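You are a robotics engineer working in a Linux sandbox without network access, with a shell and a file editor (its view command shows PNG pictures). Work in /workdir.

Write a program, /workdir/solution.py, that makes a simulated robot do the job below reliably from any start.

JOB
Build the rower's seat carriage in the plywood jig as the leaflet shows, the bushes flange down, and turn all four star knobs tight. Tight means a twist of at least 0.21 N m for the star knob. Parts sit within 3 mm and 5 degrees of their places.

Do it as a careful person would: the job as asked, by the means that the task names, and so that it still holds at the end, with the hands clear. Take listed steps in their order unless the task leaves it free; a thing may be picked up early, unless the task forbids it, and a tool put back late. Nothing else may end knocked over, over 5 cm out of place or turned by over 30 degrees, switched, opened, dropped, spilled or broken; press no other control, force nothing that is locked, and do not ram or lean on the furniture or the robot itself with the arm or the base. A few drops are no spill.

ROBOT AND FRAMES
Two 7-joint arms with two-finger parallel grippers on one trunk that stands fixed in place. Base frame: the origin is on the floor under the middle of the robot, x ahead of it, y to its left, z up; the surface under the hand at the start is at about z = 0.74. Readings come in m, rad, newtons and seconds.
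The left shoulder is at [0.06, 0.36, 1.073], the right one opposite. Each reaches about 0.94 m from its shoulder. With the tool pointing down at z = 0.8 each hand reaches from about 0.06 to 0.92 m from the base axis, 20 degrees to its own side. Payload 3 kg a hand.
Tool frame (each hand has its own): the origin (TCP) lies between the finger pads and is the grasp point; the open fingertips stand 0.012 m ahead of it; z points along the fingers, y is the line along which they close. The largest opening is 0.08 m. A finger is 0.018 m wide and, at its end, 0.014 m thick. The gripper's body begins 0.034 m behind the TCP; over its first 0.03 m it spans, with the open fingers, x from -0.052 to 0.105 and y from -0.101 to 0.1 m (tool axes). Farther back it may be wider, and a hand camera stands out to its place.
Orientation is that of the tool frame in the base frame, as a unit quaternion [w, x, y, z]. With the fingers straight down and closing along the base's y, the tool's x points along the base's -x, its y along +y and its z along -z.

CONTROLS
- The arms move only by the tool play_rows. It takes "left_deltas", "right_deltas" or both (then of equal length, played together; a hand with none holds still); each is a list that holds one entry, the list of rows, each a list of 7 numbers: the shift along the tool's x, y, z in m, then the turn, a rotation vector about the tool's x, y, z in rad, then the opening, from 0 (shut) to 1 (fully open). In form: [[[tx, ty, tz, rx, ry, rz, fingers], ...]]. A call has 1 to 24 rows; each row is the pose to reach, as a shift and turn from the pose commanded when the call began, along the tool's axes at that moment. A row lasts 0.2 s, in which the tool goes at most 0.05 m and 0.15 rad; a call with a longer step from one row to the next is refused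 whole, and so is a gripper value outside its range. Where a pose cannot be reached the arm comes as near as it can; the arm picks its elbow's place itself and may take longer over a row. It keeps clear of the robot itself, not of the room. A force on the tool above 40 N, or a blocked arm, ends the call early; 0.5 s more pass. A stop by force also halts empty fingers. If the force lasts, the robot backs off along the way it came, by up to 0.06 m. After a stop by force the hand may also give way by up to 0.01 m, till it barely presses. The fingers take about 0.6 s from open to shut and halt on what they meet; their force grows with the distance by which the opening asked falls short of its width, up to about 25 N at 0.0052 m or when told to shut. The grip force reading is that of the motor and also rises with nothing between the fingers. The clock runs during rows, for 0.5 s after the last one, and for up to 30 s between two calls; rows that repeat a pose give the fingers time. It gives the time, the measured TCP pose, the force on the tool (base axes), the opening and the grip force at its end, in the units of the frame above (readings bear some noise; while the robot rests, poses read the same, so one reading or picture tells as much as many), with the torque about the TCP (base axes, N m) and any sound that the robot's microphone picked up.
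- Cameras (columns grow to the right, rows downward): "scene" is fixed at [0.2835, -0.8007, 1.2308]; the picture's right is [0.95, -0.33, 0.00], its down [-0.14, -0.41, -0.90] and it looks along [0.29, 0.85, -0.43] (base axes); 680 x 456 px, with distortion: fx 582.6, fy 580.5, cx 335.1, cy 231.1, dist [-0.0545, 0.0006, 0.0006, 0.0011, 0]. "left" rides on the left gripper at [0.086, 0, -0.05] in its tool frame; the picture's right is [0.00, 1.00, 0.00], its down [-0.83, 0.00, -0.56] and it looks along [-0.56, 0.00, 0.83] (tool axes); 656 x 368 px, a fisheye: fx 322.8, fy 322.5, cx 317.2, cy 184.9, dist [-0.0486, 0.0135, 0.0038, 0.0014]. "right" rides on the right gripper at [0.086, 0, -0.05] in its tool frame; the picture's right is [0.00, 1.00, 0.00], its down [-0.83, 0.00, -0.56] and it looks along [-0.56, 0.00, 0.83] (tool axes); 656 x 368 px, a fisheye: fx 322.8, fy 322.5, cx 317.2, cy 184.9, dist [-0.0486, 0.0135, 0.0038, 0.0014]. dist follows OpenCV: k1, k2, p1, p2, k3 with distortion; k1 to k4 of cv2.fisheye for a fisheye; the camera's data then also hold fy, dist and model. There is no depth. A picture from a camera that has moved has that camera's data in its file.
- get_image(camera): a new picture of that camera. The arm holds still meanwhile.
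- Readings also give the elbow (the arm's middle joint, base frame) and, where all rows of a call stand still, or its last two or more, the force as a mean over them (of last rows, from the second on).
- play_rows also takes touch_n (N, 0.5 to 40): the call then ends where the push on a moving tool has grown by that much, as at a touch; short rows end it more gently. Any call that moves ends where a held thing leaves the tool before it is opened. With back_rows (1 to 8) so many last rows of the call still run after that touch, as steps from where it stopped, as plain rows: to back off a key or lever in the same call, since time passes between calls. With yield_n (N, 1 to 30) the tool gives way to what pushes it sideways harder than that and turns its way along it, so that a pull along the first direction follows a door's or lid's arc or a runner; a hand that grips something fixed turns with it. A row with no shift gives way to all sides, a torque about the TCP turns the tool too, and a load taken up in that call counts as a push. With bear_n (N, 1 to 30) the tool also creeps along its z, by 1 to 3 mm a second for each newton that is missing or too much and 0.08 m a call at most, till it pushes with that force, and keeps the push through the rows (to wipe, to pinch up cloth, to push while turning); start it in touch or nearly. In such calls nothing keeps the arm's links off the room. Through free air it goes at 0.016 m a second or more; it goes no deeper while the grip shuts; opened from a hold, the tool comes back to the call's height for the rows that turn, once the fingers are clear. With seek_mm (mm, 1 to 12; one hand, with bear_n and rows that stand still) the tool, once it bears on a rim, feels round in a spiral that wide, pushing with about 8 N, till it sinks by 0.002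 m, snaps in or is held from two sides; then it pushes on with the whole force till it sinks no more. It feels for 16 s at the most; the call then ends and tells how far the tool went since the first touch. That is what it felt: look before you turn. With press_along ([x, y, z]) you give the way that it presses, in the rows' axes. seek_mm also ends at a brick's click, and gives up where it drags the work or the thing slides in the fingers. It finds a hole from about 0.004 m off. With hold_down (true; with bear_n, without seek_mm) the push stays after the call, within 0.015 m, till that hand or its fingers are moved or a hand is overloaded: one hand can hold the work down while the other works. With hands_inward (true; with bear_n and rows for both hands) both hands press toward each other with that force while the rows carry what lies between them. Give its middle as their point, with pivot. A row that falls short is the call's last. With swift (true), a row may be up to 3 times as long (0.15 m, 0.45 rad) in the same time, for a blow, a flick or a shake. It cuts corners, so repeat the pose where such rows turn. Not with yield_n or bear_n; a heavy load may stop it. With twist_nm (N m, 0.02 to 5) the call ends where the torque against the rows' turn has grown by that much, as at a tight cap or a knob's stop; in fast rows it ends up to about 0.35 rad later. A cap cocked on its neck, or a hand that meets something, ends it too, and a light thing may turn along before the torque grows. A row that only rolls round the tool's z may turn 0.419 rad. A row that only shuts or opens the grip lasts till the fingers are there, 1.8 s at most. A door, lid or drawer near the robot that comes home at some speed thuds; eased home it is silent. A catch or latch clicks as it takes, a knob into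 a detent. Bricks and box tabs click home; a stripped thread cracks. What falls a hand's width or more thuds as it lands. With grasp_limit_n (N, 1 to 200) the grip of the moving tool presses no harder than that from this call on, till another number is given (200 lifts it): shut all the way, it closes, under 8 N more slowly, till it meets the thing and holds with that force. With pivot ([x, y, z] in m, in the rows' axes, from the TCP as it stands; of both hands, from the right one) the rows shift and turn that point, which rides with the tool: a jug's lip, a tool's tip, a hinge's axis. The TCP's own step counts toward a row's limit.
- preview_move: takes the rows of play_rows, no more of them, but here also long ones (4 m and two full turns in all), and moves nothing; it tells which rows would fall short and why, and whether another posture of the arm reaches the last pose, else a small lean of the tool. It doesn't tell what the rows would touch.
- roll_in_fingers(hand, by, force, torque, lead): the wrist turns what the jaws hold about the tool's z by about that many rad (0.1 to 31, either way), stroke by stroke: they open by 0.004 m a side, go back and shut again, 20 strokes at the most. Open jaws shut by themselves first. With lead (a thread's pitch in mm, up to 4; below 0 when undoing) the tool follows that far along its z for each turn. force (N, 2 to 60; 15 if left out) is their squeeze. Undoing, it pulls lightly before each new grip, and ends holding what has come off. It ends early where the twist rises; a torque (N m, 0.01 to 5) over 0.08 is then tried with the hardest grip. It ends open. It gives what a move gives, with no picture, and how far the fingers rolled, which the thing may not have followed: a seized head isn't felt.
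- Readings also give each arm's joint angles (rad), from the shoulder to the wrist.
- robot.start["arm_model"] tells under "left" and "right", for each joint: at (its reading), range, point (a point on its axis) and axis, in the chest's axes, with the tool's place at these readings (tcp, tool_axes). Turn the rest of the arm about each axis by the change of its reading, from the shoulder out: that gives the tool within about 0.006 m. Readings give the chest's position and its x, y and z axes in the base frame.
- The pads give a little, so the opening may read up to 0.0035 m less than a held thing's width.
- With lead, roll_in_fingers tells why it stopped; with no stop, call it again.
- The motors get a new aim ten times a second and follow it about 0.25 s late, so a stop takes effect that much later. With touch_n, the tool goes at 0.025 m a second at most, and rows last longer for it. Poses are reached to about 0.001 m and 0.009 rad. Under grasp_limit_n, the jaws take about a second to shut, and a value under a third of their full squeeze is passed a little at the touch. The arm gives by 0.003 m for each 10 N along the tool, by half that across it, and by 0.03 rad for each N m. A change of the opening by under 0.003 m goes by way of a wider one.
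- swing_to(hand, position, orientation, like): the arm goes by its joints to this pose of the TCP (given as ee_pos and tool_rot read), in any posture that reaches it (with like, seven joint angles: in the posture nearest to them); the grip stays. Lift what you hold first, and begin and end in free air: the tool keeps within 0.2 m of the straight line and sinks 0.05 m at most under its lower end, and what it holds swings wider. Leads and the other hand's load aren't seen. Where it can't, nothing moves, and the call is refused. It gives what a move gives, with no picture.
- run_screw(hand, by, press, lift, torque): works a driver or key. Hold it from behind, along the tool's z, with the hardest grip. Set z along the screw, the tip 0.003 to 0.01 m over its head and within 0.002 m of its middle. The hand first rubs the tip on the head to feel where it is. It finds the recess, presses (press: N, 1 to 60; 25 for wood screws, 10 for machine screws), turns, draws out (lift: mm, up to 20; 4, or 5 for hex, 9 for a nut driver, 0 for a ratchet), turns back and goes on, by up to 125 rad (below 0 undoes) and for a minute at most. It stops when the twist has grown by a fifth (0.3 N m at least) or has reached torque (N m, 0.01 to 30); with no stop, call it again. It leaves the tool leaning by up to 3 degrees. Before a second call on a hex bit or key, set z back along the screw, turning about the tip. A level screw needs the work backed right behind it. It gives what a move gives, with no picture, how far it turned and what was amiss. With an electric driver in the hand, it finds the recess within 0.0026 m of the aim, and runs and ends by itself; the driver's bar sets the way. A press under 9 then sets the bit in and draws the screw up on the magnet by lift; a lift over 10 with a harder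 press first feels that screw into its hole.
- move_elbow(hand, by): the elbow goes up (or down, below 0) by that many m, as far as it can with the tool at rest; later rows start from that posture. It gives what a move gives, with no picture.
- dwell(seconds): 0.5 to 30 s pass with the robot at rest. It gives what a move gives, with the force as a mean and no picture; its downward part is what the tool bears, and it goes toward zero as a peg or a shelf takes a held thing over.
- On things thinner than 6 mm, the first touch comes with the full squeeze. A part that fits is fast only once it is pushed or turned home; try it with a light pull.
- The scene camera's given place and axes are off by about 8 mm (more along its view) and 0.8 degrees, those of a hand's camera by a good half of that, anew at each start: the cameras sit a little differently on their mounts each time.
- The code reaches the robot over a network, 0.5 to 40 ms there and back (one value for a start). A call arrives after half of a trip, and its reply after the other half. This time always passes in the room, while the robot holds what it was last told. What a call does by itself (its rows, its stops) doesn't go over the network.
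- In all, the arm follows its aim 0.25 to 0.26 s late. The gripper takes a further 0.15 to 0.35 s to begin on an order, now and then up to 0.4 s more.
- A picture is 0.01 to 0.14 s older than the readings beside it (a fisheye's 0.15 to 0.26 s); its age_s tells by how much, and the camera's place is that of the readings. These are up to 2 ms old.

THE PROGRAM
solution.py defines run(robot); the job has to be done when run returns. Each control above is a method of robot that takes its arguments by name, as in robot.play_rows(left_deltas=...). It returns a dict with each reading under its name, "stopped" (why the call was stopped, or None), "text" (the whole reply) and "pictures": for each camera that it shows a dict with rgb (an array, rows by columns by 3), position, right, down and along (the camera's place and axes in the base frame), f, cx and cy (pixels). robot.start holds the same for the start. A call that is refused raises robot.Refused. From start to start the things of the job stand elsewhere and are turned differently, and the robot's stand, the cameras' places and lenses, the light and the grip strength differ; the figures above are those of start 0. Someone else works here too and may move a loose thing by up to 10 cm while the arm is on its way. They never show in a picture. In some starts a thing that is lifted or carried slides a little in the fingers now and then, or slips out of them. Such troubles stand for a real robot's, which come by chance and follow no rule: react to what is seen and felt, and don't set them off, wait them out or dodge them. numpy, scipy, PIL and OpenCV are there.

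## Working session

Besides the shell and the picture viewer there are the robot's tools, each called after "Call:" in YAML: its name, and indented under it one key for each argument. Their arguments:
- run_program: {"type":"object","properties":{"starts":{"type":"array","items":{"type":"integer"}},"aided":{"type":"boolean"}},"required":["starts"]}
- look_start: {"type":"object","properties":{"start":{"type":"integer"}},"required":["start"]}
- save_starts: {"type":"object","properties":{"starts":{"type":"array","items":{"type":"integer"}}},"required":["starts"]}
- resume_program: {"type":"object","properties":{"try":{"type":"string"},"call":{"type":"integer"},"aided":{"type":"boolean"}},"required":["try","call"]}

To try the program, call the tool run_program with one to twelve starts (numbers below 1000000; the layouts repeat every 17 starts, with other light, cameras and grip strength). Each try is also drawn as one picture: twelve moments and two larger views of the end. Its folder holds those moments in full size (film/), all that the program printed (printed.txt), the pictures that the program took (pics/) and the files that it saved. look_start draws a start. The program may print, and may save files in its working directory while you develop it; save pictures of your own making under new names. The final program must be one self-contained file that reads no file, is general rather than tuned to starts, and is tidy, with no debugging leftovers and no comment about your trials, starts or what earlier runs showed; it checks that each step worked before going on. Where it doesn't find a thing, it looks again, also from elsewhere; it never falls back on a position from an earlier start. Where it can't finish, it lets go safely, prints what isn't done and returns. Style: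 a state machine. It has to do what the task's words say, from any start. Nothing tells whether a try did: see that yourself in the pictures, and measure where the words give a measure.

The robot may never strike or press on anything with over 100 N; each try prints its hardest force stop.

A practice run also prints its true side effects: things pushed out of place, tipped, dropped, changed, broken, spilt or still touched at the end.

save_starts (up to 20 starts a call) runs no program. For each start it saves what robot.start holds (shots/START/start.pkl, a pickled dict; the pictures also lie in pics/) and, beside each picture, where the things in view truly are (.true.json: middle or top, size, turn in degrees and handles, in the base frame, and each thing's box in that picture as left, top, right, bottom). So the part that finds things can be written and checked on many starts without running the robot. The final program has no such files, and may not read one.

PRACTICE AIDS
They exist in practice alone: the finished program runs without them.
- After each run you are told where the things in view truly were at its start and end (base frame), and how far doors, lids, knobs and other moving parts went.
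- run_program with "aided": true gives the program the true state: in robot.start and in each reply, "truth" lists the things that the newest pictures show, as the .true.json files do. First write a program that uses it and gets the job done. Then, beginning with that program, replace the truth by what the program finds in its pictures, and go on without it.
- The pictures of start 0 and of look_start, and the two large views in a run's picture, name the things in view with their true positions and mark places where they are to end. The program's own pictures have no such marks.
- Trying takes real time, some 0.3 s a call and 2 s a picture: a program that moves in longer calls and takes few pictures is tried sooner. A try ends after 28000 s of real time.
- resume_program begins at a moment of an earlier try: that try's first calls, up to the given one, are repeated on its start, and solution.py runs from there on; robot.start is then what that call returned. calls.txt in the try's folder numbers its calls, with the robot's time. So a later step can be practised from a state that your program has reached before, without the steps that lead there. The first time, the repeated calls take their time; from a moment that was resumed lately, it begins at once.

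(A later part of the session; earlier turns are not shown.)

```bash
cd /workdir; cat src/m2*.py src/m3*.py
```

```text
# ---------------------------------------------------------------------------------------------
# The things of the job. A frame's origin is in the middle of the underside, with z up; the
# plates' x points to their wide side.

PLATE_OUTLINE = rounded(np.array([[-0.06, -0.07], [0.008, -0.105], [0.06, -0.105], [0.06, 0.105],
                                  [0.008, 0.105], [-0.06, 0.07]]), 0.006)
WIDE_STUDS = ((0.028, 0.075), (0.028, -0.075))
NARROW_STUDS = ((-0.038, 0.048), (-0.038, -0.048))
STUDS = WIDE_STUDS + NARROW_STUDS
DOWELS = ((0.044, 0.026), (0.044, -0.026))
PLATE_TOP, STUD_TOP, DOWEL_TOP = 0.022, 0.0855, 0.037
BUSH_HEIGHT, FLANGE, COVER_THICKNESS = 0.052, 0.002, 0.004
THREAD_PITCH = 0.00125


def star():
    angles = np.arange(48) * np.pi / 24
    radii = 0.0144 + 0.0016 * np.cos(6 * angles)
    return np.column_stack([radii * np.cos(angles), radii * np.sin(angles)])


def jig_shape():
    stops = [(0.061, 0.077, 0.056, 0.095), (-0.077, -0.061, 0.025, 0.062),
             (0.014, 0.052, 0.106, 0.122)]
    screws = [circle(0.004, 0.0007 + 0.072 * a, 0.116 * b) for a, b in product((-1, 1), repeat=2)]
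    return Shape(
        Solid(rectangle(-0.083, 0.084, -0.127, 0.127), 0, 0.012, holes=screws, spacing=0.007),
        Solid(PLATE_OUTLINE, 0.012, PLATE_TOP, spacing=0.005),
        *[Solid(rectangle(x0, x1, *sorted((side * y0, side * y1))), 0.012, PLATE_TOP, spacing=0.008)
          for x0, x1, y0, y1 in stops for side in (-1, 1)],
        *[Solid(circle(0.004, *at, corners=16), PLATE_TOP, STUD_TOP, spacing=0.007) for at in STUDS],
        *[Solid(circle(0.003, *at, corners=8), PLATE_TOP, DOWEL_TOP, spacing=0.02) for at in DOWELS])


LEAFLET_FACE = Pose(np.array([-0.089, 0, 0]), np.array([[0, 0.505, -0.863], [0, 0.863, 0.505], [1, 0, 0]]))


def on_leaflet(*points):
    return LEAFLET_FACE.apply(np.pad(points, ((0, 0), (0, 1)), constant_values=0.001))


def leaflet_shape():
    """The leaflet on its stand, with two of the outlines that are printed on it."""
    marks, normal = [], LEAFLET_FACE.R[:, 2]
    for outline in (rectangle(0, 0.205, 0.007, 0.096),
                    np.array([[0.062, 0.012], [0.145, 0.012], [0.164, 0.05], [0.164, 0.081],
                              [0.042, 0.081], [0.042, 0.05]])):
        points, out = walk(outline, 0.006)
        marks.append(np.hstack([LEAFLET_FACE.apply(points), np.cross(Z, out) @ LEAFLET_FACE.R.T,
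                                np.tile(np.r_[normal, normal, 1], (len(out), 1))]))
    return Shape(Solid(np.array([[-0.089, 0], [0.104, 0], [0.066, 0.265]]), -0.214, 0.214, spacing=0.012),
                 marks=marks)


@lru_cache(maxsize=None)
def hand_shape(opening_mm):
    """Fingers, gripper body and camera in the tool's frame."""
    half = opening_mm / 2000
    fingers = [Solid(rectangle(-width, width, *sorted((side * half, side * (half + depth)))), z0, z1)
               for side in (-1, 1)
               for width, depth, z0, z1 in ((0.009, 0.015, -0.006, 0.012), (0.011, 0.026, -0.036, -0.006))]
    return Shape(*fingers,
                 Solid(rectangle(-0.02, 0.02, -0.101, 0.101), -0.05, -0.034, spacing=0.008),
                 Solid(rectangle(-0.033, 0.033, -0.101, 0.101), -0.11, -0.05, spacing=0.008),
                 Solid(rectangle(-0.052, 0.105, -0.023, 0.023), -0.10, -0.044, spacing=0.006))


@dataclass(frozen=True)
class Rest:
    """A way to lie: a turn from upright, the yaw after which it repeats, and whether it needs no prop."""
    tip: tuple
    period: float
    flat: bool = True


@dataclass(frozen=True, eq=False)
class Hold:
    """A place for the fingers: the tool's pose on the part, and the part's width there."""
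    tool: Pose
    width: float
    mounts: bool


@dataclass(frozen=True, eq=False)
class Kind:
    """A sort of thing: its shape, the paints at some of its points and the ways it can lie.

    A part also has the turns that leave it as it is, its holds, and the directions that may
    point up when it is put down, the best first.
    """
    name: str
    count: int
    shape: Shape
    swatch: np.ndarray
    paints: np.ndarray
    rests: tuple
    symmetries: tuple = ()
    holds: tuple = ()
    stands: tuple = (Z,)

    @property
    def large(self):
        return self.shape.radius > 0.045

    def resting(self, rest, yaw):
        """The pose in a rest on the plane z = 0, with the swatch's first point over the origin."""
        R = turn(yaw * Z) @ turn(rest.tip)
        offset = -(R @ self.swatch[0])
        offset[2] = -(self.shape.corners @ R[2]).min()
        return Pose(offset, R)


RED, BLUE, BLACK, WOOD, PALE, GREY, NEAR_EDGE, BLACK_OR_BRASS = 1 << np.arange(8)


def swatch(*patches):
    """Points and paints from patches, each a paint and its points."""
    return (np.vstack([points for _, points in patches]),
            np.concatenate([np.full(len(points), paint) for paint, points in patches]))


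def grid(half_x, half_y, z):
    return np.array([[a * half_x, b * half_y, z] for a, b in product((0, -1, 1), repeat=2)])


def on_axis(*heights):
    return np.outer(heights, Z)


def upright(period):
    return Rest((0, 0, 0), period)


def spins(count, height=None):
    """Equal turns about z; with a height, also each of them with the part upside down."""
    turns = [Pose(np.zeros(3), turn(FULL * i / count * Z)) for i in range(count)]
    return tuple(turns + ([Pose(height * Z, turn(HALF * Y)) @ spin for spin in turns] if height else []))


def hold(point, width, yaw=0.0, roll=0.0, mounts=False):
    return Hold(Pose(np.array(point), turn(roll * X) @ tool_down(yaw)), width, mounts)


def roller(name, radius, *patches):
    return Kind(name, 2, Shape(Solid(circle(radius), 0, 0.0488, bevel=0.0012, holes=[circle(0.0075)])),
                *swatch(*patches),
                (upright(0), Rest((0, QUARTER, 0), FULL), Rest((0, 1.1, 0), FULL, flat=False)),
                spins(24, 0.0488),
                (hold((0, 0, 0.037), 2 * radius, mounts=True),
                 *[hold((0, 0, z), 2 * radius) for z in (0.045, 0.0244)],
                 hold((radius - 0.008, 0, 0.0244), 0.0488, roll=-QUARTER)),
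                (Z, X))


JIG = Kind("jig", 1, jig_shape(),
           *swatch((BLACK, grid(0.045, 0.06, PLATE_TOP)), (WOOD, grid(0.072, 0.11, 0.012)[[4, 5, 7, 8]])),
           (upright(FULL),))
LEAFLET = Kind("leaflet", 1, leaflet_shape(),
               *swatch((RED, on_leaflet((-0.095, 0.026), (-0.138, 0.038))),
                       (BLACK, on_leaflet((0.103, 0.048), (0.059, 0.063), (0.075, 0.024))),
                       (PALE, on_leaflet((-0.02, 0.03), (0.02, 0.03)))),
               (Rest((QUARTER, 0, 0), FULL),))
PEG_BOARD = Kind("peg board", 1,
                 Shape(Solid(rectangle(-0.06, 0.06, -0.125, 0.125), 0, 0.009, spacing=0.008),
                       *[Solid(circle(0.004, 0.0333, y, 8), 0.009, 0.024, spacing=0.005)
                         for y in (-0.09, -0.03, 0.03, 0.09)]),
                 *swatch((WOOD, grid(0.052, 0.117, 0.009))), (upright(FULL),))
PLATE_REST = Kind("plate rest", 1,
                  Shape(Solid(rectangle(-0.04, 0.04, -0.026, 0.026), 0, 0.004, spacing=0.005),
                        *[Solid(rectangle(-0.05, 0.05, y, y + 0.01), 0, 0.012, spacing=0.005)
                          for y in (-0.036, 0.026)]),
                  *swatch((WOOD, grid(0.035, 0.03, 0.008))), (upright(HALF),))
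BUSH = Kind("bush", 4,
            Shape(Solid(circle(0.007), 0, BUSH_HEIGHT, holes=[circle(0.0045)]),
                  Solid(circle(0.011), 0, FLANGE)),
            *swatch((GREY | NEAR_EDGE, on_axis(0.044, 0.048, 0.038)), (NEAR_EDGE, on_axis(0.002))),
            (upright(0), Rest((0, QUARTER + 0.08, 0), FULL), Rest((0, HALF, 0), 0),
             Rest((0, 1.15, 0), FULL, flat=False), Rest((0, 2.05, 0), FULL, flat=False)),
            spins(24),
            (hold((0, 0, 0.04), 0.014, mounts=True),
             *[hold((0, 0, z), 0.014) for z in (0.048, 0.031, 0.022, 0.014)],
             hold((0.007, 0, 0.026), BUSH_HEIGHT, roll=-QUARTER)),
            (Z, unit(X - 0.08 * Z), unit(-X - 0.08 * Z)))
LARGE_ROLLER = roller("large roller", 0.022, (GREY | NEAR_EDGE, on_axis(0.04)), (PALE, on_axis(0.01, 0.02)))
SMALL_ROLLER = roller("small roller", 0.014, (RED, on_axis(0.025, 0.015, 0.005)))
BLOCK = Kind("seat block", 1,
             Shape(Solid(rectangle(-0.011, 0.011, -0.04, 0.04), 0, 0.051,
                         holes=[circle(0.0035, 0, y) for _, y in DOWELS], spacing=0.004)),
             *swatch((BLUE, grid(0.005, 0.034, 0.025))),
             (upright(HALF), Rest((0, QUARTER, 0), HALF), Rest((QUARTER, 0, 0), HALF),
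              Rest((0, 0.8, 0), FULL, flat=False)),
             spins(2, 0.051),
             (hold((0, 0, 0.039), 0.022, QUARTER, mounts=True), hold((0, 0.026, 0.039), 0.022, QUARTER),
              hold((0, -0.026, 0.039), 0.022, QUARTER),
              *[hold((x, y, 0.0255), 0.051, roll=-QUARTER)
                for x, y in ((0, 0.026), (0.011, 0), (0.011, 0.02), (0.011, -0.02))]),
             (Z, Y, -Y, X, -X))
COVER = Kind("cover plate", 1,
             Shape(Solid(PLATE_OUTLINE, 0, COVER_THICKNESS, holes=[circle(0.0047, *at) for at in STUDS],
                         spacing=0.007),
                   Solid(rounded(rectangle(-0.0065, 0.0115, -0.024, 0.024), 0.003), COVER_THICKNESS, 0.022,
                         spacing=0.004)),
             *swatch((BLACK | NEAR_EDGE, grid(0.004, 0.02, 0.02) + 0.0025 * X),
                     (GREY, grid(0.04, 0.06, COVER_THICKNESS)[1:])),
             (upright(FULL), *[Rest((x, y, 0), FULL, flat=False) for x, y in circle(0.4, corners=8)]),
             spins(1),
             (*[hold((0.0025, 0, 0.0185), 0.018, yaw, mounts=True) for yaw in (QUARTER, -QUARTER)],
              *[hold((0.0025, 0, 0.0215), 0.018, yaw) for yaw in (QUARTER, -QUARTER)],
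              *[hold((0.0025, 0, 0.0215), 0.048, yaw) for yaw in (0, HALF)]))
KNOB = Kind("star knob", 4,
            Shape(Solid(star(), 0.01, 0.022), Solid(circle(0.009), 0, 0.01, holes=[circle(0.004)])),
            *swatch((BLACK, grid(0.007, 0.007, 0.019))),
            (upright(FULL / 6), Rest((0.6, 0, 0), FULL, flat=False), Rest((1.1, 0, 0), FULL),
             Rest((QUARTER, 0, 0), FULL), Rest((HALF, 0, 0), FULL / 6)),
            spins(6),
            (hold((0, 0, 0.018), 0.0285, mounts=True),
             *[hold((0, 0, z), 0.031, FULL * i / 24, roll)
               for z, roll in ((0.017, 0), (0.01, HALF)) for i in (5, 6, 7)]),
            (Z, *[turn(side * tip * X) @ Z for tip in (0.25, 1.1, QUARTER, 1.8) for side in (1, -1)]))
FIXTURES = (JIG, LEAFLET, PEG_BOARD, PLATE_REST)
PARTS = (COVER, BLOCK, SMALL_ROLLER, LARGE_ROLLER, KNOB, BUSH)
ROUND = (SMALL_ROLLER, LARGE_ROLLER, BUSH)


@dataclass(eq=False)
class Thing(Body):
    """A thing on the table, as last seen. The jig and the parts built into it count as mounted."""
    kind: Kind = None
    score: float = 0.0
    mounted: bool = False

    @classmethod
    def of(cls, kind, pose):
        return cls(kind.shape, pose, kind)

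    @property
    def anchor(self):
        return self.pose.apply(self.kind.swatch[0])

    @property
    def paints(self):
        """The paints at the swatch's points; a knob that is tipped over may show its boss there."""
        tipped = self.kind is KNOB and self.pose.R[2, 2] < 0.3
        return np.full_like(self.kind.paints, BLACK_OR_BRASS) if tipped else self.kind.paints


@dataclass(eq=False)
class Slot:
    """A part's place on the jig, and how far above it the part first meets a stud or dowel."""
    kind: Kind
    place: np.ndarray
    entry: float
    part: Thing = None
    tight: bool = False

    @property
    def done(self):
        return self.part is not None and (self.tight or self.kind is not KNOB)


def leaflet_steps():
    """The slots, step by step in the leaflet's order."""
    steps = ((BUSH, STUDS, PLATE_TOP, STUD_TOP),
             (LARGE_ROLLER, WIDE_STUDS, PLATE_TOP + FLANGE, STUD_TOP),
             (SMALL_ROLLER, NARROW_STUDS, PLATE_TOP + FLANGE, STUD_TOP),
             (BLOCK, [np.mean(DOWELS, axis=0)], PLATE_TOP, DOWEL_TOP),
             (COVER, [(0, 0)], PLATE_TOP + BUSH_HEIGHT, STUD_TOP),
             (KNOB, STUDS, PLATE_TOP + BUSH_HEIGHT + COVER_THICKNESS, STUD_TOP))
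    return [Slot(kind, np.array([*at, seat]), top - seat)
            for kind, places, seat, top in steps for at in places]
# ---------------------------------------------------------------------------------------------
# Seeing

CAMERA_MOUNT = Pose(np.array([0.086, 0.0, -0.05]), turn(-0.5934 * Y) @ turn(QUARTER * Z))


def blurred(image, sigma=0.7):
    return cv2.GaussianBlur(image, (0, 0), sigma)


def around(mask):
    """The pixels at or near those of a mask."""
    return cv2.dilate(mask.astype(np.uint8), np.ones((17, 17), np.uint8)) > 0


class Camera:
    """A hand camera: how it sits on its mount, and which colour it gives the grey table."""

    def __init__(self):
        self.error = Pose(np.zeros(3))
        self.greys = []

    def grey(self, rgb):
        if len(self.greys) < 5:
            pixels = rgb[8:280:4, 60:-60:4].reshape(-1, 3)
            brightness = pixels.mean(1)
            plain = np.ptp(pixels, axis=1) < 0.25 * brightness
            plain &= brightness > 0.6 * np.median(brightness)
            self.greys.append(np.median(pixels[plain] if plain.sum() > 100 else pixels, axis=0))
        return np.median(self.greys, axis=0).astype(np.float32)


class View:
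    """One picture of a hand camera, with the maps that the matching reads."""

    def __init__(self, picture, camera, tcp, opening):
        self.picture, self.camera, self.opening = picture, camera, opening
        axes = np.array([picture["right"], picture["down"], picture["along"]]).T
        axes = Rotation.from_matrix(axes).as_matrix()
        self.tool = Pose(tcp, axes @ CAMERA_MOUNT.R.T)
        self.hand = Body(hand_shape(round(opening * 1000)), self.tool)
        self.focal = np.array([picture["f"], picture["fy"]])
        self.centre = np.array([picture["cx"], picture["cy"]])
        self.distortion = np.array(picture["dist"])
        rgb = picture["rgb"].astype(np.float32)
        self.colour = blurred(rgb / camera.grey(rgb))

    @property
    def pose(self):
        return self.tool @ CAMERA_MOUNT @ self.camera.error

    def project(self, points, pose=None):
        local = (pose or self.pose).local(points)
        across = np.hypot(local[..., 0], local[..., 1]) + 1e-12
        angle = np.minimum(np.arctan2(across, local[..., 2]), 1.4)
        square, k = angle * angle, self.distortion
        bent = angle * (1 + square * (k[0] + square * (k[1] + square * (k[2] + square * k[3]))))
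        return local[..., :2] * (bent / across)[..., None] * self.focal + self.centre

    def linearise(self, points):
        """Pixels of the points, and how they move with each axis of the base frame."""
        pixels = self.project(points + 1e-4 * np.vstack([np.zeros(3), np.eye(3)])[:, None])
        return pixels[0], (pixels[1:] - pixels[0]).transpose(1, 2, 0) * 1e4

    @staticmethod
    def read(image, pixels):
        columns = np.clip(pixels[..., 0] + 0.5, 0, image.shape[1] - 1).astype(np.intp)
        rows = np.clip(pixels[..., 1] + 0.5, 0, image.shape[0] - 1).astype(np.intp)
        return image[rows, columns]

    @cached_property
    def usable(self):
        """The pixels inside the lens's circle and off the fingers."""
        mask = np.zeros(self.colour.shape[:2], np.uint8)
        cv2.circle(mask, tuple(map(int, self.centre)), int(1.0 * self.focal[0]), 1, -1)
        for finger in self.hand.shape.solids[:4]:
            pixels = self.project(self.tool.apply(finger.corners)).astype(np.int32)
            cv2.fillConvexPoly(mask, cv2.convexHull(pixels), 0)
        return cv2.erode(mask, np.ones((7, 7), np.uint8), borderValue=0) > 0

    @cached_property
    def tinted(self):
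        """The view with each pixel's blueness for its colour: there steel shows, and shadows don't."""
        view = View(self.picture, self.camera, self.tool.p, self.opening)
        red, _, blue = cv2.split(blurred(self.colour) + 0.02)
        view.colour, view.paints = cv2.merge([2 * np.log(blue / red)] * 3), self.paints
        return view

    @cached_property
    def grain(self):
        """Each pixel's edge direction as a complex number of twice its angle, 1 long if sharp."""
        dx, dy = (cv2.Sobel(self.colour, -1, a, 1 - a, scale=0.125) for a in (1, 0))
        xx, yy, xy = (blurred(moment.mean(2)) for moment in (dx * dx, dy * dy, dx * dy))
        floor = 0.012 ** 2 + 3 * np.median(xx + yy)
        return ((xx - yy + 2j * xy) / (xx + yy + floor) * self.usable).astype(np.complex64)

    @cached_property
    def coarse_grain(self):
        wide = blurred(self.grain.real, 3) + 1j * blurred(self.grain.imag, 3)
        return wide / np.maximum(np.abs(wide), 0.4)

    @cached_property
    def paints(self):
        """Each pixel's paints, as bits."""
        red, green, blue = np.moveaxis(self.colour + 0.03, 2, 0)
        level = (red + green + blue) / 3
        is_red = (red > 1.7 * green) & (red > 1.5 * blue)
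        is_blue = (blue > 1.7 * red) & (blue > 0.25)
        black = (level < 0.66) & (red < 1.35 * blue) & (blue < 1.6 * red)
        wood = (red > 1.5 * blue) & ~is_red
        pale = (level > 0.3) & ~(is_red | is_blue)
        brass = (red > 1.3 * blue) & ~is_red & around(black)
        return (RED * is_red + BLUE * is_blue + BLACK * black + WOOD * wood + PALE * pale
                + GREY * (pale & ~wood) + NEAR_EDGE * around(np.abs(self.grain) > 0.5)
                + BLACK_OR_BRASS * (black | brass)).astype(np.uint8)

    def painted(self, points, paints):
        """Which points are in view, and which of those show their paint."""
        pixels = self.project(points)
        shown = self.read(self.usable, pixels)
        return shown, shown & (self.read(self.paints, pixels) & paints == paints)

    def hidden(self, points, bodies):
        """Which points lie behind one of the bodies."""
        eye = self.pose.p
        hidden = np.zeros(len(points), bool)
        rays = unit(points - eye)
        for body in bodies:
            offset = body.middle - eye
            near = np.flatnonzero(offset @ offset - (rays @ offset) ** 2 < (body.shape.radius + 0.002) ** 2)
            if len(near):
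                hidden[near] |= body.shape.hides(body.pose.local(points[near]), body.pose.local(eye), 0.0005)
        return hidden

    def outline(self, body, others=()):
        """The body's edges as this view should show them, or None if too little shows."""
        points, tangents, weights = body.shape.edges_seen(body.pose.local(self.pose.p))
        points, tangents = body.pose.apply(points), tangents @ body.pose.R.T
        pixels, slopes = self.linearise(points)
        along = np.einsum("nij,nj->ni", slopes, tangents)
        weights = weights * np.linalg.norm(along, axis=1) / np.linalg.norm(slopes, axis=(1, 2))
        shown = self.read(self.usable, pixels) & ~self.hidden(points, others)
        share = weights[shown].sum() / (weights.sum() + 1e-9)
        if share < 0.3:
            return None
        return Outline(points[shown], pixels[shown], slopes[shown], unit(along[shown, ::-1] * [1, -1]),
                       weights[shown] / weights[shown].sum(), share)

    def edge_offsets(self, outline, reach):
        """For each point of an outline, the way in pixels to the edge across it, and its strength."""
        steps = np.arange(-reach - 1, reach + 1.1, 0.5)
        pixels = (outline.pixels[:, None] + steps[:, None] * outline.normals[:, None]).astype(np.float32)
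        profile = cv2.remap(self.colour, pixels[..., 0], pixels[..., 1], cv2.INTER_LINEAR)
        slope = np.sqrt(((profile[:, 2:] - profile[:, :-2]) ** 2).mean(2))
        before, here, after = slope[:, :-2], slope[:, 1:-1], slope[:, 2:]
        strength = here ** 2 / (here ** 2 + 0.02 ** 2) * ((here >= before) & (here > after))
        peak = (strength * here ** 0.3 * np.exp(-0.5 * (steps[2:-2] / (0.7 * reach)) ** 2)).argmax(1)
        before, here, after, strength = (values[np.arange(len(peak)), peak]
                                         for values in (before, here, after, strength))
        fraction = np.clip((before - after) / (2 * np.minimum(before - 2 * here + after, -1e-9)), -0.5, 0.5)
        return steps[2:-2][peak] + 0.5 * fraction, strength


@dataclass
class Outline:
    points: np.ndarray
    pixels: np.ndarray
    slopes: np.ndarray
    normals: np.ndarray
    weights: np.ndarray
    share: float

    def agreement(self, grain, shifts):
        """How well the picture's edges follow the outline, for each shift of the body."""
        pixels = self.pixels + np.einsum("nij,sj->sni", self.slopes, shifts, optimize=True)
        expected = self.weights * (self.normals[:, 0] - 1j * self.normals[:, 1]) ** 2
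        return (View.read(grain, pixels) @ expected).real


def paint_share(views, points, paints):
    """The share of the sightings of a set of points (the last axis but one) that show their paint."""
    shown, right = np.sum([view.painted(points, paints) for view in views], axis=(0, -1))
    return right / np.maximum(shown, 1)


def match(thing, views, others=(), shifts=np.zeros((1, 3)), coarse=False):
    """A score up to 1 for the thing at each shift from its pose, by its edges and its paints."""
    total, weight = np.zeros(len(shifts)), 0.0
    points = thing.pose.apply(thing.kind.swatch)
    for view in views:
        outline = view.outline(thing, others)
        if outline is None:
            continue
        score = outline.agreement(view.coarse_grain if coarse else view.grain, shifts)
        if len(shifts) == 1:
            free = ~view.hidden(points, others)
            shown, right = view.painted(points[free] + shifts, thing.paints[free])
            score = score * min(1, 0.2 + 1.2 * (right.sum() + 0.1) / (shown.sum() + 0.1))
        total += outline.share ** 2 * score
        weight += outline.share ** 2
    return total / max(weight, 0.4)


def fit(body, views, freedom, others=(), reaches=(5, 3, 2, 1.5), camera=None):
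    """Moves the body, and the camera on its mount if given, till the edges meet the pictures'.

    The freedom is how far the body is expected to be off: three shifts, and three turns about
    its middle.
    """
    stiffness = np.diag(1 / np.r_[freedom, np.repeat([0.005, 0.01], 3) if camera else np.full(6, 1e-9)] ** 2)
    moved = np.zeros(12)
    for reach in reaches:
        rows, offsets, weights = [], [], []
        for view in views:
            outline = view.outline(body, others)
            if outline is None:
                continue
            offset, strength = view.edge_offsets(outline, reach)
            pull = np.einsum("ni,nij->nj", outline.normals, outline.slopes)
            eye = view.pose
            rows.append(np.hstack([pull, np.cross(outline.points - body.middle, pull),
                                   -pull @ eye.R, -np.cross(outline.points - eye.p, pull) @ eye.R]))
            offsets.append(offset)
            weights.append(strength * outline.weights * len(offset))
        if not rows:
            return
        rows, offsets, weights = np.vstack(rows), np.concatenate(offsets), np.concatenate(weights)
        step = np.zeros(12)
        for scale in (reach, 0.5 * reach, 0.3 * reach, 0.3 * reach):
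            robust = weights / (1 + ((offsets - rows @ step) / scale) ** 2) ** 2
            step = np.linalg.solve(rows.T @ (rows * robust[:, None]) + stiffness,
                                   rows.T @ (robust * offsets) - stiffness @ moved)
        moved += step
        body.pose = body.pose.turned(step[3:6], body.middle).moved(step[:3])
        if camera:
            camera.error = camera.error @ Pose(step[6:9], turn(step[9:]))


def best_views(views, points, count):
    """For each point, the views that show it from nearest by."""
    remoteness = np.full((len(points), len(views)), np.inf)
    for i, view in enumerate(views):
        pixels = view.project(points)
        off_centre = (((pixels - view.centre) / view.focal) ** 2).sum(1)
        distance = np.linalg.norm(view.pose.p - points, axis=1) * (1 + 0.4 * off_centre)
        remoteness[:, i] = np.where(view.read(view.usable, pixels), distance, np.inf)
    return [[views[i] for i in row.argsort()[:count] if row[i] < 0.7] for row in remoteness]


def views_of(point, views):
    return best_views(views, point[None], 6)[0]
```

```bash
cd /workdir; cat src/m4*.py src/m5*.py
```

```text
# ---------------------------------------------------------------------------------------------
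# What stands where

TILE = 0.03
PLAIN, SURE, PRESENT, LIKELY, FAINT = 0.65, 0.5, 0.36, 0.3, 0.15  # scores of a match
SLIDING, FREE = (0.004, 0.004, 1e-5, 1e-5, 1e-5, 0.1), (0.004, 0.004, 0.004, 0.15, 0.15, 0.15)  # of a fit
BEARING_SOLIDS = {JIG: 2, COVER: 2, PEG_BOARD: 1, PLATE_REST: 1}  # a part may lie on the first so many


def tiles(centre, half_x, half_y):
    xs, ys = (np.arange(-half, half + TILE / 2, TILE) for half in (half_x, half_y))
    return np.array([[centre[0] + x, centre[1] + y, TABLE_Z] for x, y in product(xs, ys)])


def in_sight(spots, views):
    """The tiles that show, each with its best views."""
    return [(tile, seen) for tile, seen in zip(spots, best_views(views, spots + 0.02 * Z, 4)) if seen]


def best(things):
    return max(things, key=lambda thing: thing.score)


def placed(models, spots, views):
    """Each of the models on the spot where it matches best, if at all. The spots lie close together."""
    kind, centre = models[0].kind, spots.mean(0)
    swatches = np.array([model.pose.apply(kind.swatch) for model in models])
    shares = paint_share(views, spots[:, None] + swatches[:, None], models[0].paints)
    for model, share in zip(models, shares):
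        guess, shifts = Thing.of(kind, model.pose.moved(centre)), spots[share >= 0.75] - centre
        if len(shifts):
            shifts = shifts[match(guess, views[:2], (), shifts, kind.large) > FAINT]
        if len(shifts):
            scores = match(guess, views, (), shifts, kind.large)
            guess.pose, guess.score = guess.pose.moved(shifts[scores.argmax()]), scores.max()
            yield guess


def look_alikes(thing):
    """The thing at its pose, and at those that are easily taken for it."""
    poses = [thing.pose]
    if thing.kind is KNOB and thing.pose.R[2, 2] < 0.999:
        poses += [thing.pose.spun(spin) for spin in (0.35, -0.35)]
    if thing.kind is BUSH:
        poses += [thing.pose @ Pose(BUSH_HEIGHT * Z, turn(HALF * Y))]
        if abs(thing.pose.R[2, 2]) < 0.9:
            poses += [pose.moved(side * np.cross(Z, pose.R[:, 2]))
                      for pose in poses for side in (0.003, -0.003)]
    return [Thing.of(thing.kind, pose) for pose in poses]


class Scene:
    """All that has been seen on the table, and the search for what is still missing."""

    def __init__(self):
        self.things = []

    def of_kind(self, kind):
        return [thing for thing in self.things if thing.kind is kind]

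    def missing(self, kind):
        return len(self.of_kind(kind)) < kind.count

    def loose(self, kind):
        return [thing for thing in self.of_kind(kind) if not thing.mounted]

    @property
    def jig(self):
        return next(iter(self.of_kind(JIG)), None)

    def others(self, thing):
        return [other for other in self.things if other is not thing]

    def support(self, kind, spots, overhang):
        """The spots, raised to the top of the board or plate that they are over or nearly over."""
        spots = spots.copy()
        for thing in self.things:
            if thing.kind is not kind and np.linalg.norm(thing.middle - spots[0]) < 0.25:
                for solid in thing.shape.solids[:BEARING_SOLIDS.get(thing.kind, 0)]:
                    local = thing.pose.local(spots)
                    local[:, 2] = solid.z1
                    over = solid.distance(local) < overhang
                    spots[over, 2] = np.maximum(spots[over, 2], thing.pose.apply(local[over])[:, 2])
        return spots

    def footings(self, kind, spots):
        """Spots on the table at each height at which the kind may rest there."""
        if kind in FIXTURES:
            return spots
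        levels = [self.support(kind, spots, overhang) for overhang in (0.001, 0.012)]
        if kind.large and self.jig.distance(spots).min() < 0.06:
            levels += [spots + height * Z for height in (0, STUD_TOP / 2, STUD_TOP)]
        return np.unique(np.vstack(levels), axis=0)

    def propped(self, kind, tile):
        """Whether a thing of the kind would find something to lean on near the tile."""
        return any(prop.distance(tile[None])[0] < kind.shape.radius + TILE for prop in self.things)

    def likely_spots(self, model, tile, views):
        """The spots on a tile at which a model's first point is free and shows its paint, level by level."""
        steps = np.linspace(-TILE / 2, TILE / 2, 6 if model.kind.large else 15, endpoint=False)
        spots = self.footings(model.kind, tile + [[x, y, 0] for x, y in product(steps, repeat=2)])
        spots = spots[paint_share(views, spots[:, None] + model.anchor, model.paints[:1]) >= 0.5]
        for other in self.things:
            if len(spots) and np.linalg.norm(other.middle - tile) < other.shape.radius + TILE:
                spots = spots[other.distance(spots + model.anchor + 0.003 * Z) > 0.002]
        levels = spots[:, 2].round(2)
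        return [spots[levels == level] for level in np.unique(levels)]

    def guesses(self, kind, rests, area):
        """For each rest, the best pose of the kind on each level of each tile that shows its paints."""
        spacing = (0.008 if kind.large else 0.005) / kind.shape.radius
        for rest in rests:
            yaws = np.linspace(0, rest.period, int(rest.period / spacing) + 1, endpoint=False)
            models = [Thing.of(kind, kind.resting(rest, yaw)) for yaw in yaws]
            for tile, views in area:
                if not rest.flat and not self.propped(kind, tile):
                    continue
                for spots in self.likely_spots(models[0], tile, views):
                    found = list(placed(models, spots, views))
                    if found:
                        yield best(found)

    def laid_flat(self, thing):
        """A copy of the thing that lies flat on its support, or None if it is far from doing so."""
        kind, up = thing.kind, thing.pose.R[2]
        ups = [symmetry.R @ turn(rest.tip)[2]
               for rest in kind.rests if rest.flat for symmetry in kind.symmetries]
        nearest = max(ups, key=up.dot)
        flat = Thing.of(kind, thing.pose.turned(thing.pose.R @ swing(nearest, up), thing.middle))
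        spots = np.array([thing.middle, thing.anchor]) * (1, 1, 0) + TABLE_Z * Z
        rise = min(self.footings(kind, spots)[:, 2] - flat.bottom, key=abs)
        flat.pose = flat.pose.moved(rise * Z)
        return flat if angle_between(nearest, up) < 0.3 and abs(rise) < 0.009 else None

    def measure(self, thing, views, reaches=(5, 3, 2, 1.5)):
        """Fits the thing to the views and scores it; it counts as lying flat unless it plainly doesn't."""
        kind, others = thing.kind, self.others(thing)
        views = views_of(thing.anchor, views)
        tinted = [view.tinted for view in views if kind is BUSH and abs(thing.pose.R[2, 2]) < 0.9]

        def fitted(guess, freedom):
            fit(guess, tinted or views, freedom, others, reaches)
            sunk = max(0.0, TABLE_Z - 0.003 - guess.bottom)
            guess.score = match(guess, views + tinted, others)[0] - 60 * sunk
            return guess

        fitted(thing, SLIDING)
        if kind in PARTS:
            free = best([thing, *(fitted(guess, FREE) for guess in look_alikes(thing))])
            flats = map(self.laid_flat, [free, *look_alikes(thing)])
            flats = [fitted(flat, SLIDING) for flat in flats if flat]
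            chosen = max([free, *flats], key=lambda guess: guess.score + 0.07 * (guess in flats))
            thing.pose, thing.score = chosen.pose, chosen.score

    def add(self, thing, known=False):
        """Takes the thing in if it is missing and its room is free; a known one may be on a stud."""
        rivals = [other for other in self.things if not (known and other.mounted)]
        if self.missing(thing.kind) and clear(thing, rivals, -0.003):
            self.things.append(thing)

    def search(self, kind, rests, area, views, least):
        """Measures the best guesses in an area, and takes in those that score over the least."""
        chosen = []
        for guess in sorted(self.guesses(kind, rests, area), key=lambda guess: -guess.score):
            alike = any(np.linalg.norm(guess.middle - other.middle) < 0.008
                        and guess.pose.R[:, 2] @ other.pose.R[:, 2] > 0.95 for other in chosen)
            if not alike and (kind.large or clear(guess, self.things, -0.0045)):
                chosen.append(guess)
            if len(chosen) == 4 + 2 * kind.count:
                break
        for guess in chosen:
            self.measure(guess, views, (12, 8, 5, 3, 2, 1.5) if kind.large else (4, 3, 2, 1.5))
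        for guess in sorted(chosen, key=lambda guess: -guess.score):
            if guess.score > least:
                self.add(guess)

    def find(self, views, spots, doubtful):
        """Searches the tiles for all that is missing, first for what plainly stands upright."""
        area = in_sight(spots, views)
        for kind in filter(self.missing, FIXTURES + PARTS):
            self.search(kind, kind.rests[:1], area, views, SURE)
        for thing in doubtful:
            if thing.score > LIKELY:
                self.add(thing, known=True)
        for kind in filter(self.missing, PARTS):
            self.search(kind, kind.rests, area, views, LIKELY)
        for thing in doubtful:
            if FAINT < thing.score <= LIKELY:
                self.add(thing, known=True)

    def update(self, views, centre, half_x, half_y):
        """Measures the loose things in an area anew, and searches it for those that are gone."""
        def concerned(thing):
            inside = np.all(np.abs(thing.middle - centre)[:2] < (half_x + 0.03, half_y + 0.03))
            return inside and not thing.mounted and self.shown(thing, views)

        doubtful = []
        for thing in filter(concerned, list(self.things)):
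            self.measure(thing, views)
            if thing.score < SURE:
                self.things.remove(thing)
                doubtful.append(thing)
        self.find(views, tiles(centre, half_x, half_y), doubtful)
        for knob in self.of_kind(KNOB):
            if knob.score < PLAIN and concerned(knob):
                self.reconsider(knob, views)

    def reconsider(self, knob, views):
        """Tries a knob in all its rests, since it looks much alike in them, and keeps the best fit."""
        self.things.remove(knob)
        guesses = list(self.guesses(KNOB, KNOB.rests, in_sight(tiles(knob.middle, 0, 0), views)))
        for guess in guesses:
            self.measure(guess, views)
        chosen = max([knob, *guesses], key=lambda guess: guess.score + 0.05 * (guess is knob))
        knob.pose, knob.score = chosen.pose, chosen.score
        self.things.append(knob)

    def shown(self, thing, views):
        """Whether the views would show enough of the thing to tell that it is there."""
        outlines = [view.outline(thing, self.others(thing)) for view in views_of(thing.anchor, views)]
        return sum(outline.share ** 2 for outline in outlines if outline) > 0.6

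    def follow_jig(self, views):
        """Moves the jig and all that is mounted in it, if the views show that it was pushed."""
        jig, others = self.jig, self.others(self.jig)
        views, seen = views_of(jig.anchor, views), Thing.of(JIG, jig.pose)
        fit(seen, views, [0.01, 0.01, 1e-5, 1e-5, 1e-5, 0.05], others, (14, 10, 6, 4, 3, 2, 1.5))
        TRACE('follow jig', (seen.pose.p - jig.pose.p) * 1000, jig.strays(seen.pose) * 1000, match(seen, views, others), match(jig, views, others))
        if jig.strays(seen.pose) > 0.0015 and match(seen, views, others) > match(jig, views, others):
            change = seen.pose @ jig.pose.inverse()
            for thing in self.things:
                if thing.mounted:
                    thing.pose = change @ thing.pose

    def at_slot(self, slot, views):
        """What best fits the views as a part on the slot's stud or dowels, at any height."""
        place = self.jig.pose @ Pose(slot.place)
        others = [thing for thing in self.things if not self.is_at(thing, slot)]
        shifts = np.outer(np.arange(-0.002, slot.entry, 0.001), Z)
        parts = []
        for yaw in np.arange(0, FULL / 6, 0.15) if slot.kind is KNOB else (0,):
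            part = Thing.of(slot.kind, place.spun(yaw))
            part.pose = part.pose.moved(shifts[match(part, views, others, shifts).argmax()])
            fit(part, views, [0.0003, 0.0003, 0.002, 1e-5, 1e-5, 0.1], others)
            part.score = match(part, views, others)[0]
            parts.append(part)
        return best(parts)

    def offset(self, thing, slot):
        return self.jig.pose.local(thing.pose.p) - slot.place

    def is_at(self, thing, slot):
        return thing.kind is slot.kind and np.linalg.norm(self.offset(thing, slot)[:2]) < 0.005

    def is_home(self, part, slot):
        return -0.006 < self.offset(part, slot)[2] < 0.003

    def enter(self, slot, part):
        """Notes what was seen at a slot. A part that isn't down stays loose, but for a knob on its thread."""
        self.things = [thing for thing in self.things if not self.is_at(thing, slot)]
        present = part.score > PRESENT
        home = present and self.is_home(part, slot)
        part.mounted = home or (present and slot.kind is KNOB)
        slot.part, slot.tight = part if part.mounted else None, slot.tight and home
        if present:
            self.things.append(part)
# ---------------------------------------------------------------------------------------------
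# Arms

class Kinematics:
    """One arm's chain of joints, to tell beforehand what it can reach and where its links go."""

    STRETCHED = 0.60
    MARGIN = 0.08

    def __init__(self, model, chest, side):
        self.side = side
        self.zero = np.array(model["at"])
        self.axes = unit(np.array(model["axis"])) @ chest.R.T
        self.points = chest.apply(np.array(model["point"]))
        self.tool = chest @ Pose(np.array(model["tcp"]), np.array(model["tool_axes"]).T)
        self.low, self.high = np.array(model["range"]).T + [[self.MARGIN], [-self.MARGIN]]
        self.low[3] = self.STRETCHED

    def forward(self, angles):
        """The tool's pose, and a point on each joint's axis with that axis."""
        R, p = np.eye(3), np.zeros(3)
        points, axes = np.empty((7, 3)), np.empty((7, 3))
        for i, change in enumerate(angles - self.zero):
            points[i], axes[i] = R @ self.points[i] + p, R @ self.axes[i]
            R = R @ turn(self.axes[i] * change)
            p = points[i] - R @ self.points[i]
        return Pose(p, R) @ self.tool, points, axes

    def bearing(self, point):
        return np.arctan2(point[1] - self.points[0, 1], point[0] - self.points[0, 0])

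    def yaw_and_lean(self, pose):
        """A tool orientation as a yaw, on the wrist's own branch, and a lean from straight down."""
        lean = swing(-Z, pose.R[:, 2])
        level = turn(-lean) @ pose.R @ DOWN
        middle = self.bearing(pose.p) + self.side * (self.low[6] + self.high[6]) / 2
        return wrap(np.arctan2(level[1, 0], level[0, 0]), middle), lean

    def within_length(self, pose):
        return np.linalg.norm(pose.backed(0.207).p - self.points[0]) < 0.81

    def solve(self, pose, angles=None):
        """Joint angles for the pose, from given ones or from the elbow-up posture, or None."""
        if not self.within_length(pose):
            return None
        if angles is None:
            bearing = self.bearing(pose.p)
            wrist = self.side * (self.yaw_and_lean(pose)[0] - bearing)
            angles = np.array([-self.side * bearing, 0.3, 0, 1.8, 0, 1.1, wrist])
        else:
            angles = np.clip(angles, self.low, self.high)
        for _ in range(25):
            tool, points, axes = self.forward(angles)
            error = np.r_[pose.p - tool.p, 0.3 * cv2.Rodrigues(pose.R @ tool.R.T)[0].ravel()]
            if np.linalg.norm(error) < 0.0005:
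                return angles if np.all((self.low < angles) & (angles < self.high)) else None
            jacobian = np.vstack([np.cross(axes, tool.p - points).T, 0.3 * axes.T])
            step = jacobian.T @ np.linalg.solve(jacobian @ jacobian.T + 2e-4 * np.eye(6), error)
            angles = angles + step * min(1, 0.5 / np.abs(step).max())
        return None

    def links(self, angles):
        """Centres and radii of balls that hold the elbow, the forearm and the wrist."""
        tool, points, _ = self.forward(angles)
        forearm = np.linspace(points[3], points[5], 6)
        wrist = [(points[5] + points[6]) / 2, tool.backed(0.16).p, tool.backed(0.22).p]
        return np.vstack([forearm, wrist]), np.array([0.1] + [0.085] * 4 + [0.075, 0.06, 0.055, 0.06])

    def swivel(self, angles):
        """How far the elbow is turned out of the upright plane through shoulder and wrist."""
        points = self.forward(angles)[1]
        along, elbow = unit(points[5] - points[0]), points[3] - points[0]
        across = unit(np.cross(Z, along))
        return np.arctan2(elbow @ across, elbow @ np.cross(along, across))

    def line(self, start, goal, step=0.04):
        """Evenly spaced poses from the start (left out) to the goal."""
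        (yaw0, lean0), (yaw1, lean1) = self.yaw_and_lean(start), self.yaw_and_lean(goal)
        count = int(max(np.linalg.norm(goal.p - start.p) / step,
                        (abs(yaw1 - yaw0) + np.linalg.norm(lean1 - lean0)) / 0.14)) + 1
        return [Pose(start.p + share * (goal.p - start.p),
                     turn(lean0 + share * (lean1 - lean0)) @ tool_down(yaw0 + share * (yaw1 - yaw0)))
                for share in np.arange(1, count + 1) / count]


class Arm:
    """One arm with its gripper and camera. Its load is the held part, posed in the tool's frame."""

    def __init__(self, robot, hand):
        self.robot, self.hand, self.reply = robot, hand, robot.start
        chest = Pose(np.array(self.reply["chest position"]), np.array(self.reply["chest axes"]).T)
        self.kinematics = Kinematics(self.reply["arm_model"][hand], chest, SIDE[hand])
        self.park = Pose(np.array([0.36, 0.36 * SIDE[hand], 1.05]), DOWN)
        self.ready = Pose(np.array([0.6, 0.33 * SIDE[hand], 0.98]), DOWN)
        self.camera = Camera()
        self.aim = self.pose
        self.asked = WIDEST
        self.load, self.load_width = None, 0.0

    @property
    def pose(self):
        w, *xyz = self.reply[f"{self.hand}_tool_rot"]
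        return Pose(np.array(self.reply[f"{self.hand}_ee_pos"]), Rotation.from_quat([*xyz, w]).as_matrix())

    @property
    def angles(self):
        return np.array(self.reply[f"{self.hand}_joint angles"])

    @property
    def opening(self):
        return self.reply[f"{self.hand}_opening"]

    @property
    def holds_load(self):
        return self.load is not None and abs(self.opening - self.load_width) < 0.0045

    def distance_to(self, pose):
        return np.linalg.norm(self.pose.p - pose.p)

    def strain(self, pose):
        """A measure of how far a tool pose is turned from the one that suits this arm best."""
        return -np.trace(pose.R.T @ tool_down(-0.6 * SIDE[self.hand]))

    def call(self, control, **arguments):
        """Runs a control, and returns why it stopped if it did."""
        try:
            self.reply = getattr(self.robot, control)(**arguments)
        except self.robot.Refused as refusal:
            raise Trouble(f"the robot refused {control}: {refusal}") from refusal
        return self.reply["stopped"] or ("out of reach" if "out of reach" in self.reply["text"] else None)

    def check_load(self):
        if self.load and not self.holds_load:
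            raise Trouble(f"the {self.load.kind.name} left the fingers")

    def play(self, poses, **options):
        """Goes through the poses, and returns why it stopped short if it did."""
        for start in range(0, len(poses), 24):
            goals = poses[start:start + 24]
            steps = [self.aim.inverse() @ goal for goal in goals]
            rows = [np.r_[step.p, turn_vector(step.R), self.asked / WIDEST].tolist() for step in steps]
            stop = self.call("play_rows", **{f"{self.hand}_deltas": [rows]}, **options)
            if not stop and self.distance_to(goals[-1]) > 0.004: TRACE('off', (self.pose.p - goals[-1].p) * 1000, options)
            if stop:
                self.aim = Pose(self.pose.p, goals[-1].R) if "row's line" in stop else self.pose
            else:
                self.aim = goals[-1] if self.distance_to(goals[-1]) < 0.008 else self.pose
            self.aim = self.aim.squared()
            self.check_load()
            if stop:
                return stop
        return None

    def move(self, *goals, step=0.04):
        """Goes in straight lines through free air."""
        poses = [pose for start, goal in zip((self.aim, *goals), goals)
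                 for pose in self.kinematics.line(start, goal, step)]
        stop = self.play(poses)
        if stop:
            raise Trouble(f"the {self.hand} arm stopped on its way: {stop}")

    def swing_to(self, goal):
        """Goes by the joints to a pose in free air, into the elbow-up posture."""
        *xyz, w = Rotation.from_matrix(goal.R).as_quat().tolist()
        stop = self.call("swing_to", hand=self.hand, position=goal.p.tolist(), orientation=[w, *xyz],
                         like=self.kinematics.solve(goal).tolist())
        TRACE('swung', stop, (self.pose.p - goal.p) * 1000, turn_vector(self.pose.R @ goal.R.T), self.angles, self.kinematics.solve(goal))
        self.aim = self.pose if stop else goal
        self.check_load()
        if stop:
            raise Trouble(f"the {self.hand} arm stopped in its swing: {stop}")

    def feel(self, goal, force=4.0, creep=0.0):
        """Goes slowly towards the goal, creeping at the end; tells whether a touch stopped it."""
        bend = goal.moved(creep * unit(self.aim.p - goal.p))
        poses = self.kinematics.line(self.aim, bend, 0.004) + self.kinematics.line(bend, goal, 0.0015)
        return "force" in (self.play(poses, touch_n=force) or "")

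    def seek(self):
        """Bears down on the load and feels round until it sinks in."""
        self.play([self.aim] * 4, bear_n=6, seek_mm=4, press_along=(-self.aim.R[2]).tolist())
        self.aim = self.pose

    def roll(self, torque):
        """Screws on what lies between the fingers for a while; tells whether the twist has risen."""
        self.load = None
        self.call("roll_in_fingers", hand=self.hand, by=31, force=15, torque=torque, lead=THREAD_PITCH * 1000)
        self.aim, self.asked = self.pose, self.opening
        return "twist" in self.reply["text"]

    def twist(self, torque):
        """Turns the grip a little to the right; tells whether it met that torque."""
        turns = [self.aim.spun(0.02 * i) for i in range(1, 16)]
        return "torque" in (self.play(turns, twist_nm=torque) or "")

    def raise_elbow(self, swivel=0.2):
        """Brings the elbow back up if it has wandered sideways, where the room's wall is."""
        if abs(self.kinematics.swivel(self.angles)) > swivel:
            TRACE('elbow', self.kinematics.swivel(self.angles), self.angles, self.pose.p, self.reply['clock'])
            self.call("move_elbow", hand=self.hand, by=0.1)
            TRACE('  now', self.kinematics.swivel(self.angles), self.angles, self.pose.p, self.reply['clock'])

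    def rest(self):
        self.call("dwell", seconds=0.5)

    def settle(self, goal, tolerance=0.0005):
        """Takes out the error with which the joints came to rest near the goal."""
        for _ in range(3):
            self.rest()
            error = self.pose.inverse() @ goal
            askew = np.linalg.norm(turn_vector(error.R)) > 0.006
            if np.linalg.norm(error.p) < tolerance and not askew:
                break
            self.aim = goal @ Pose(-0.8 * error.p, turn(-0.8 * askew * turn_vector(error.R)))
            self.move(goal)

    def open_to(self, width):
        self.load, self.asked = None, min(width, WIDEST)
        self.play([self.aim])

    def shut(self):
        self.asked = 0.0
        self.play([self.aim])

    def look(self):
        self.rest()
        picture = self.robot.get_image(camera=self.hand)["pictures"][self.hand]
        return View(picture, self.camera, self.pose.p, self.opening)
```

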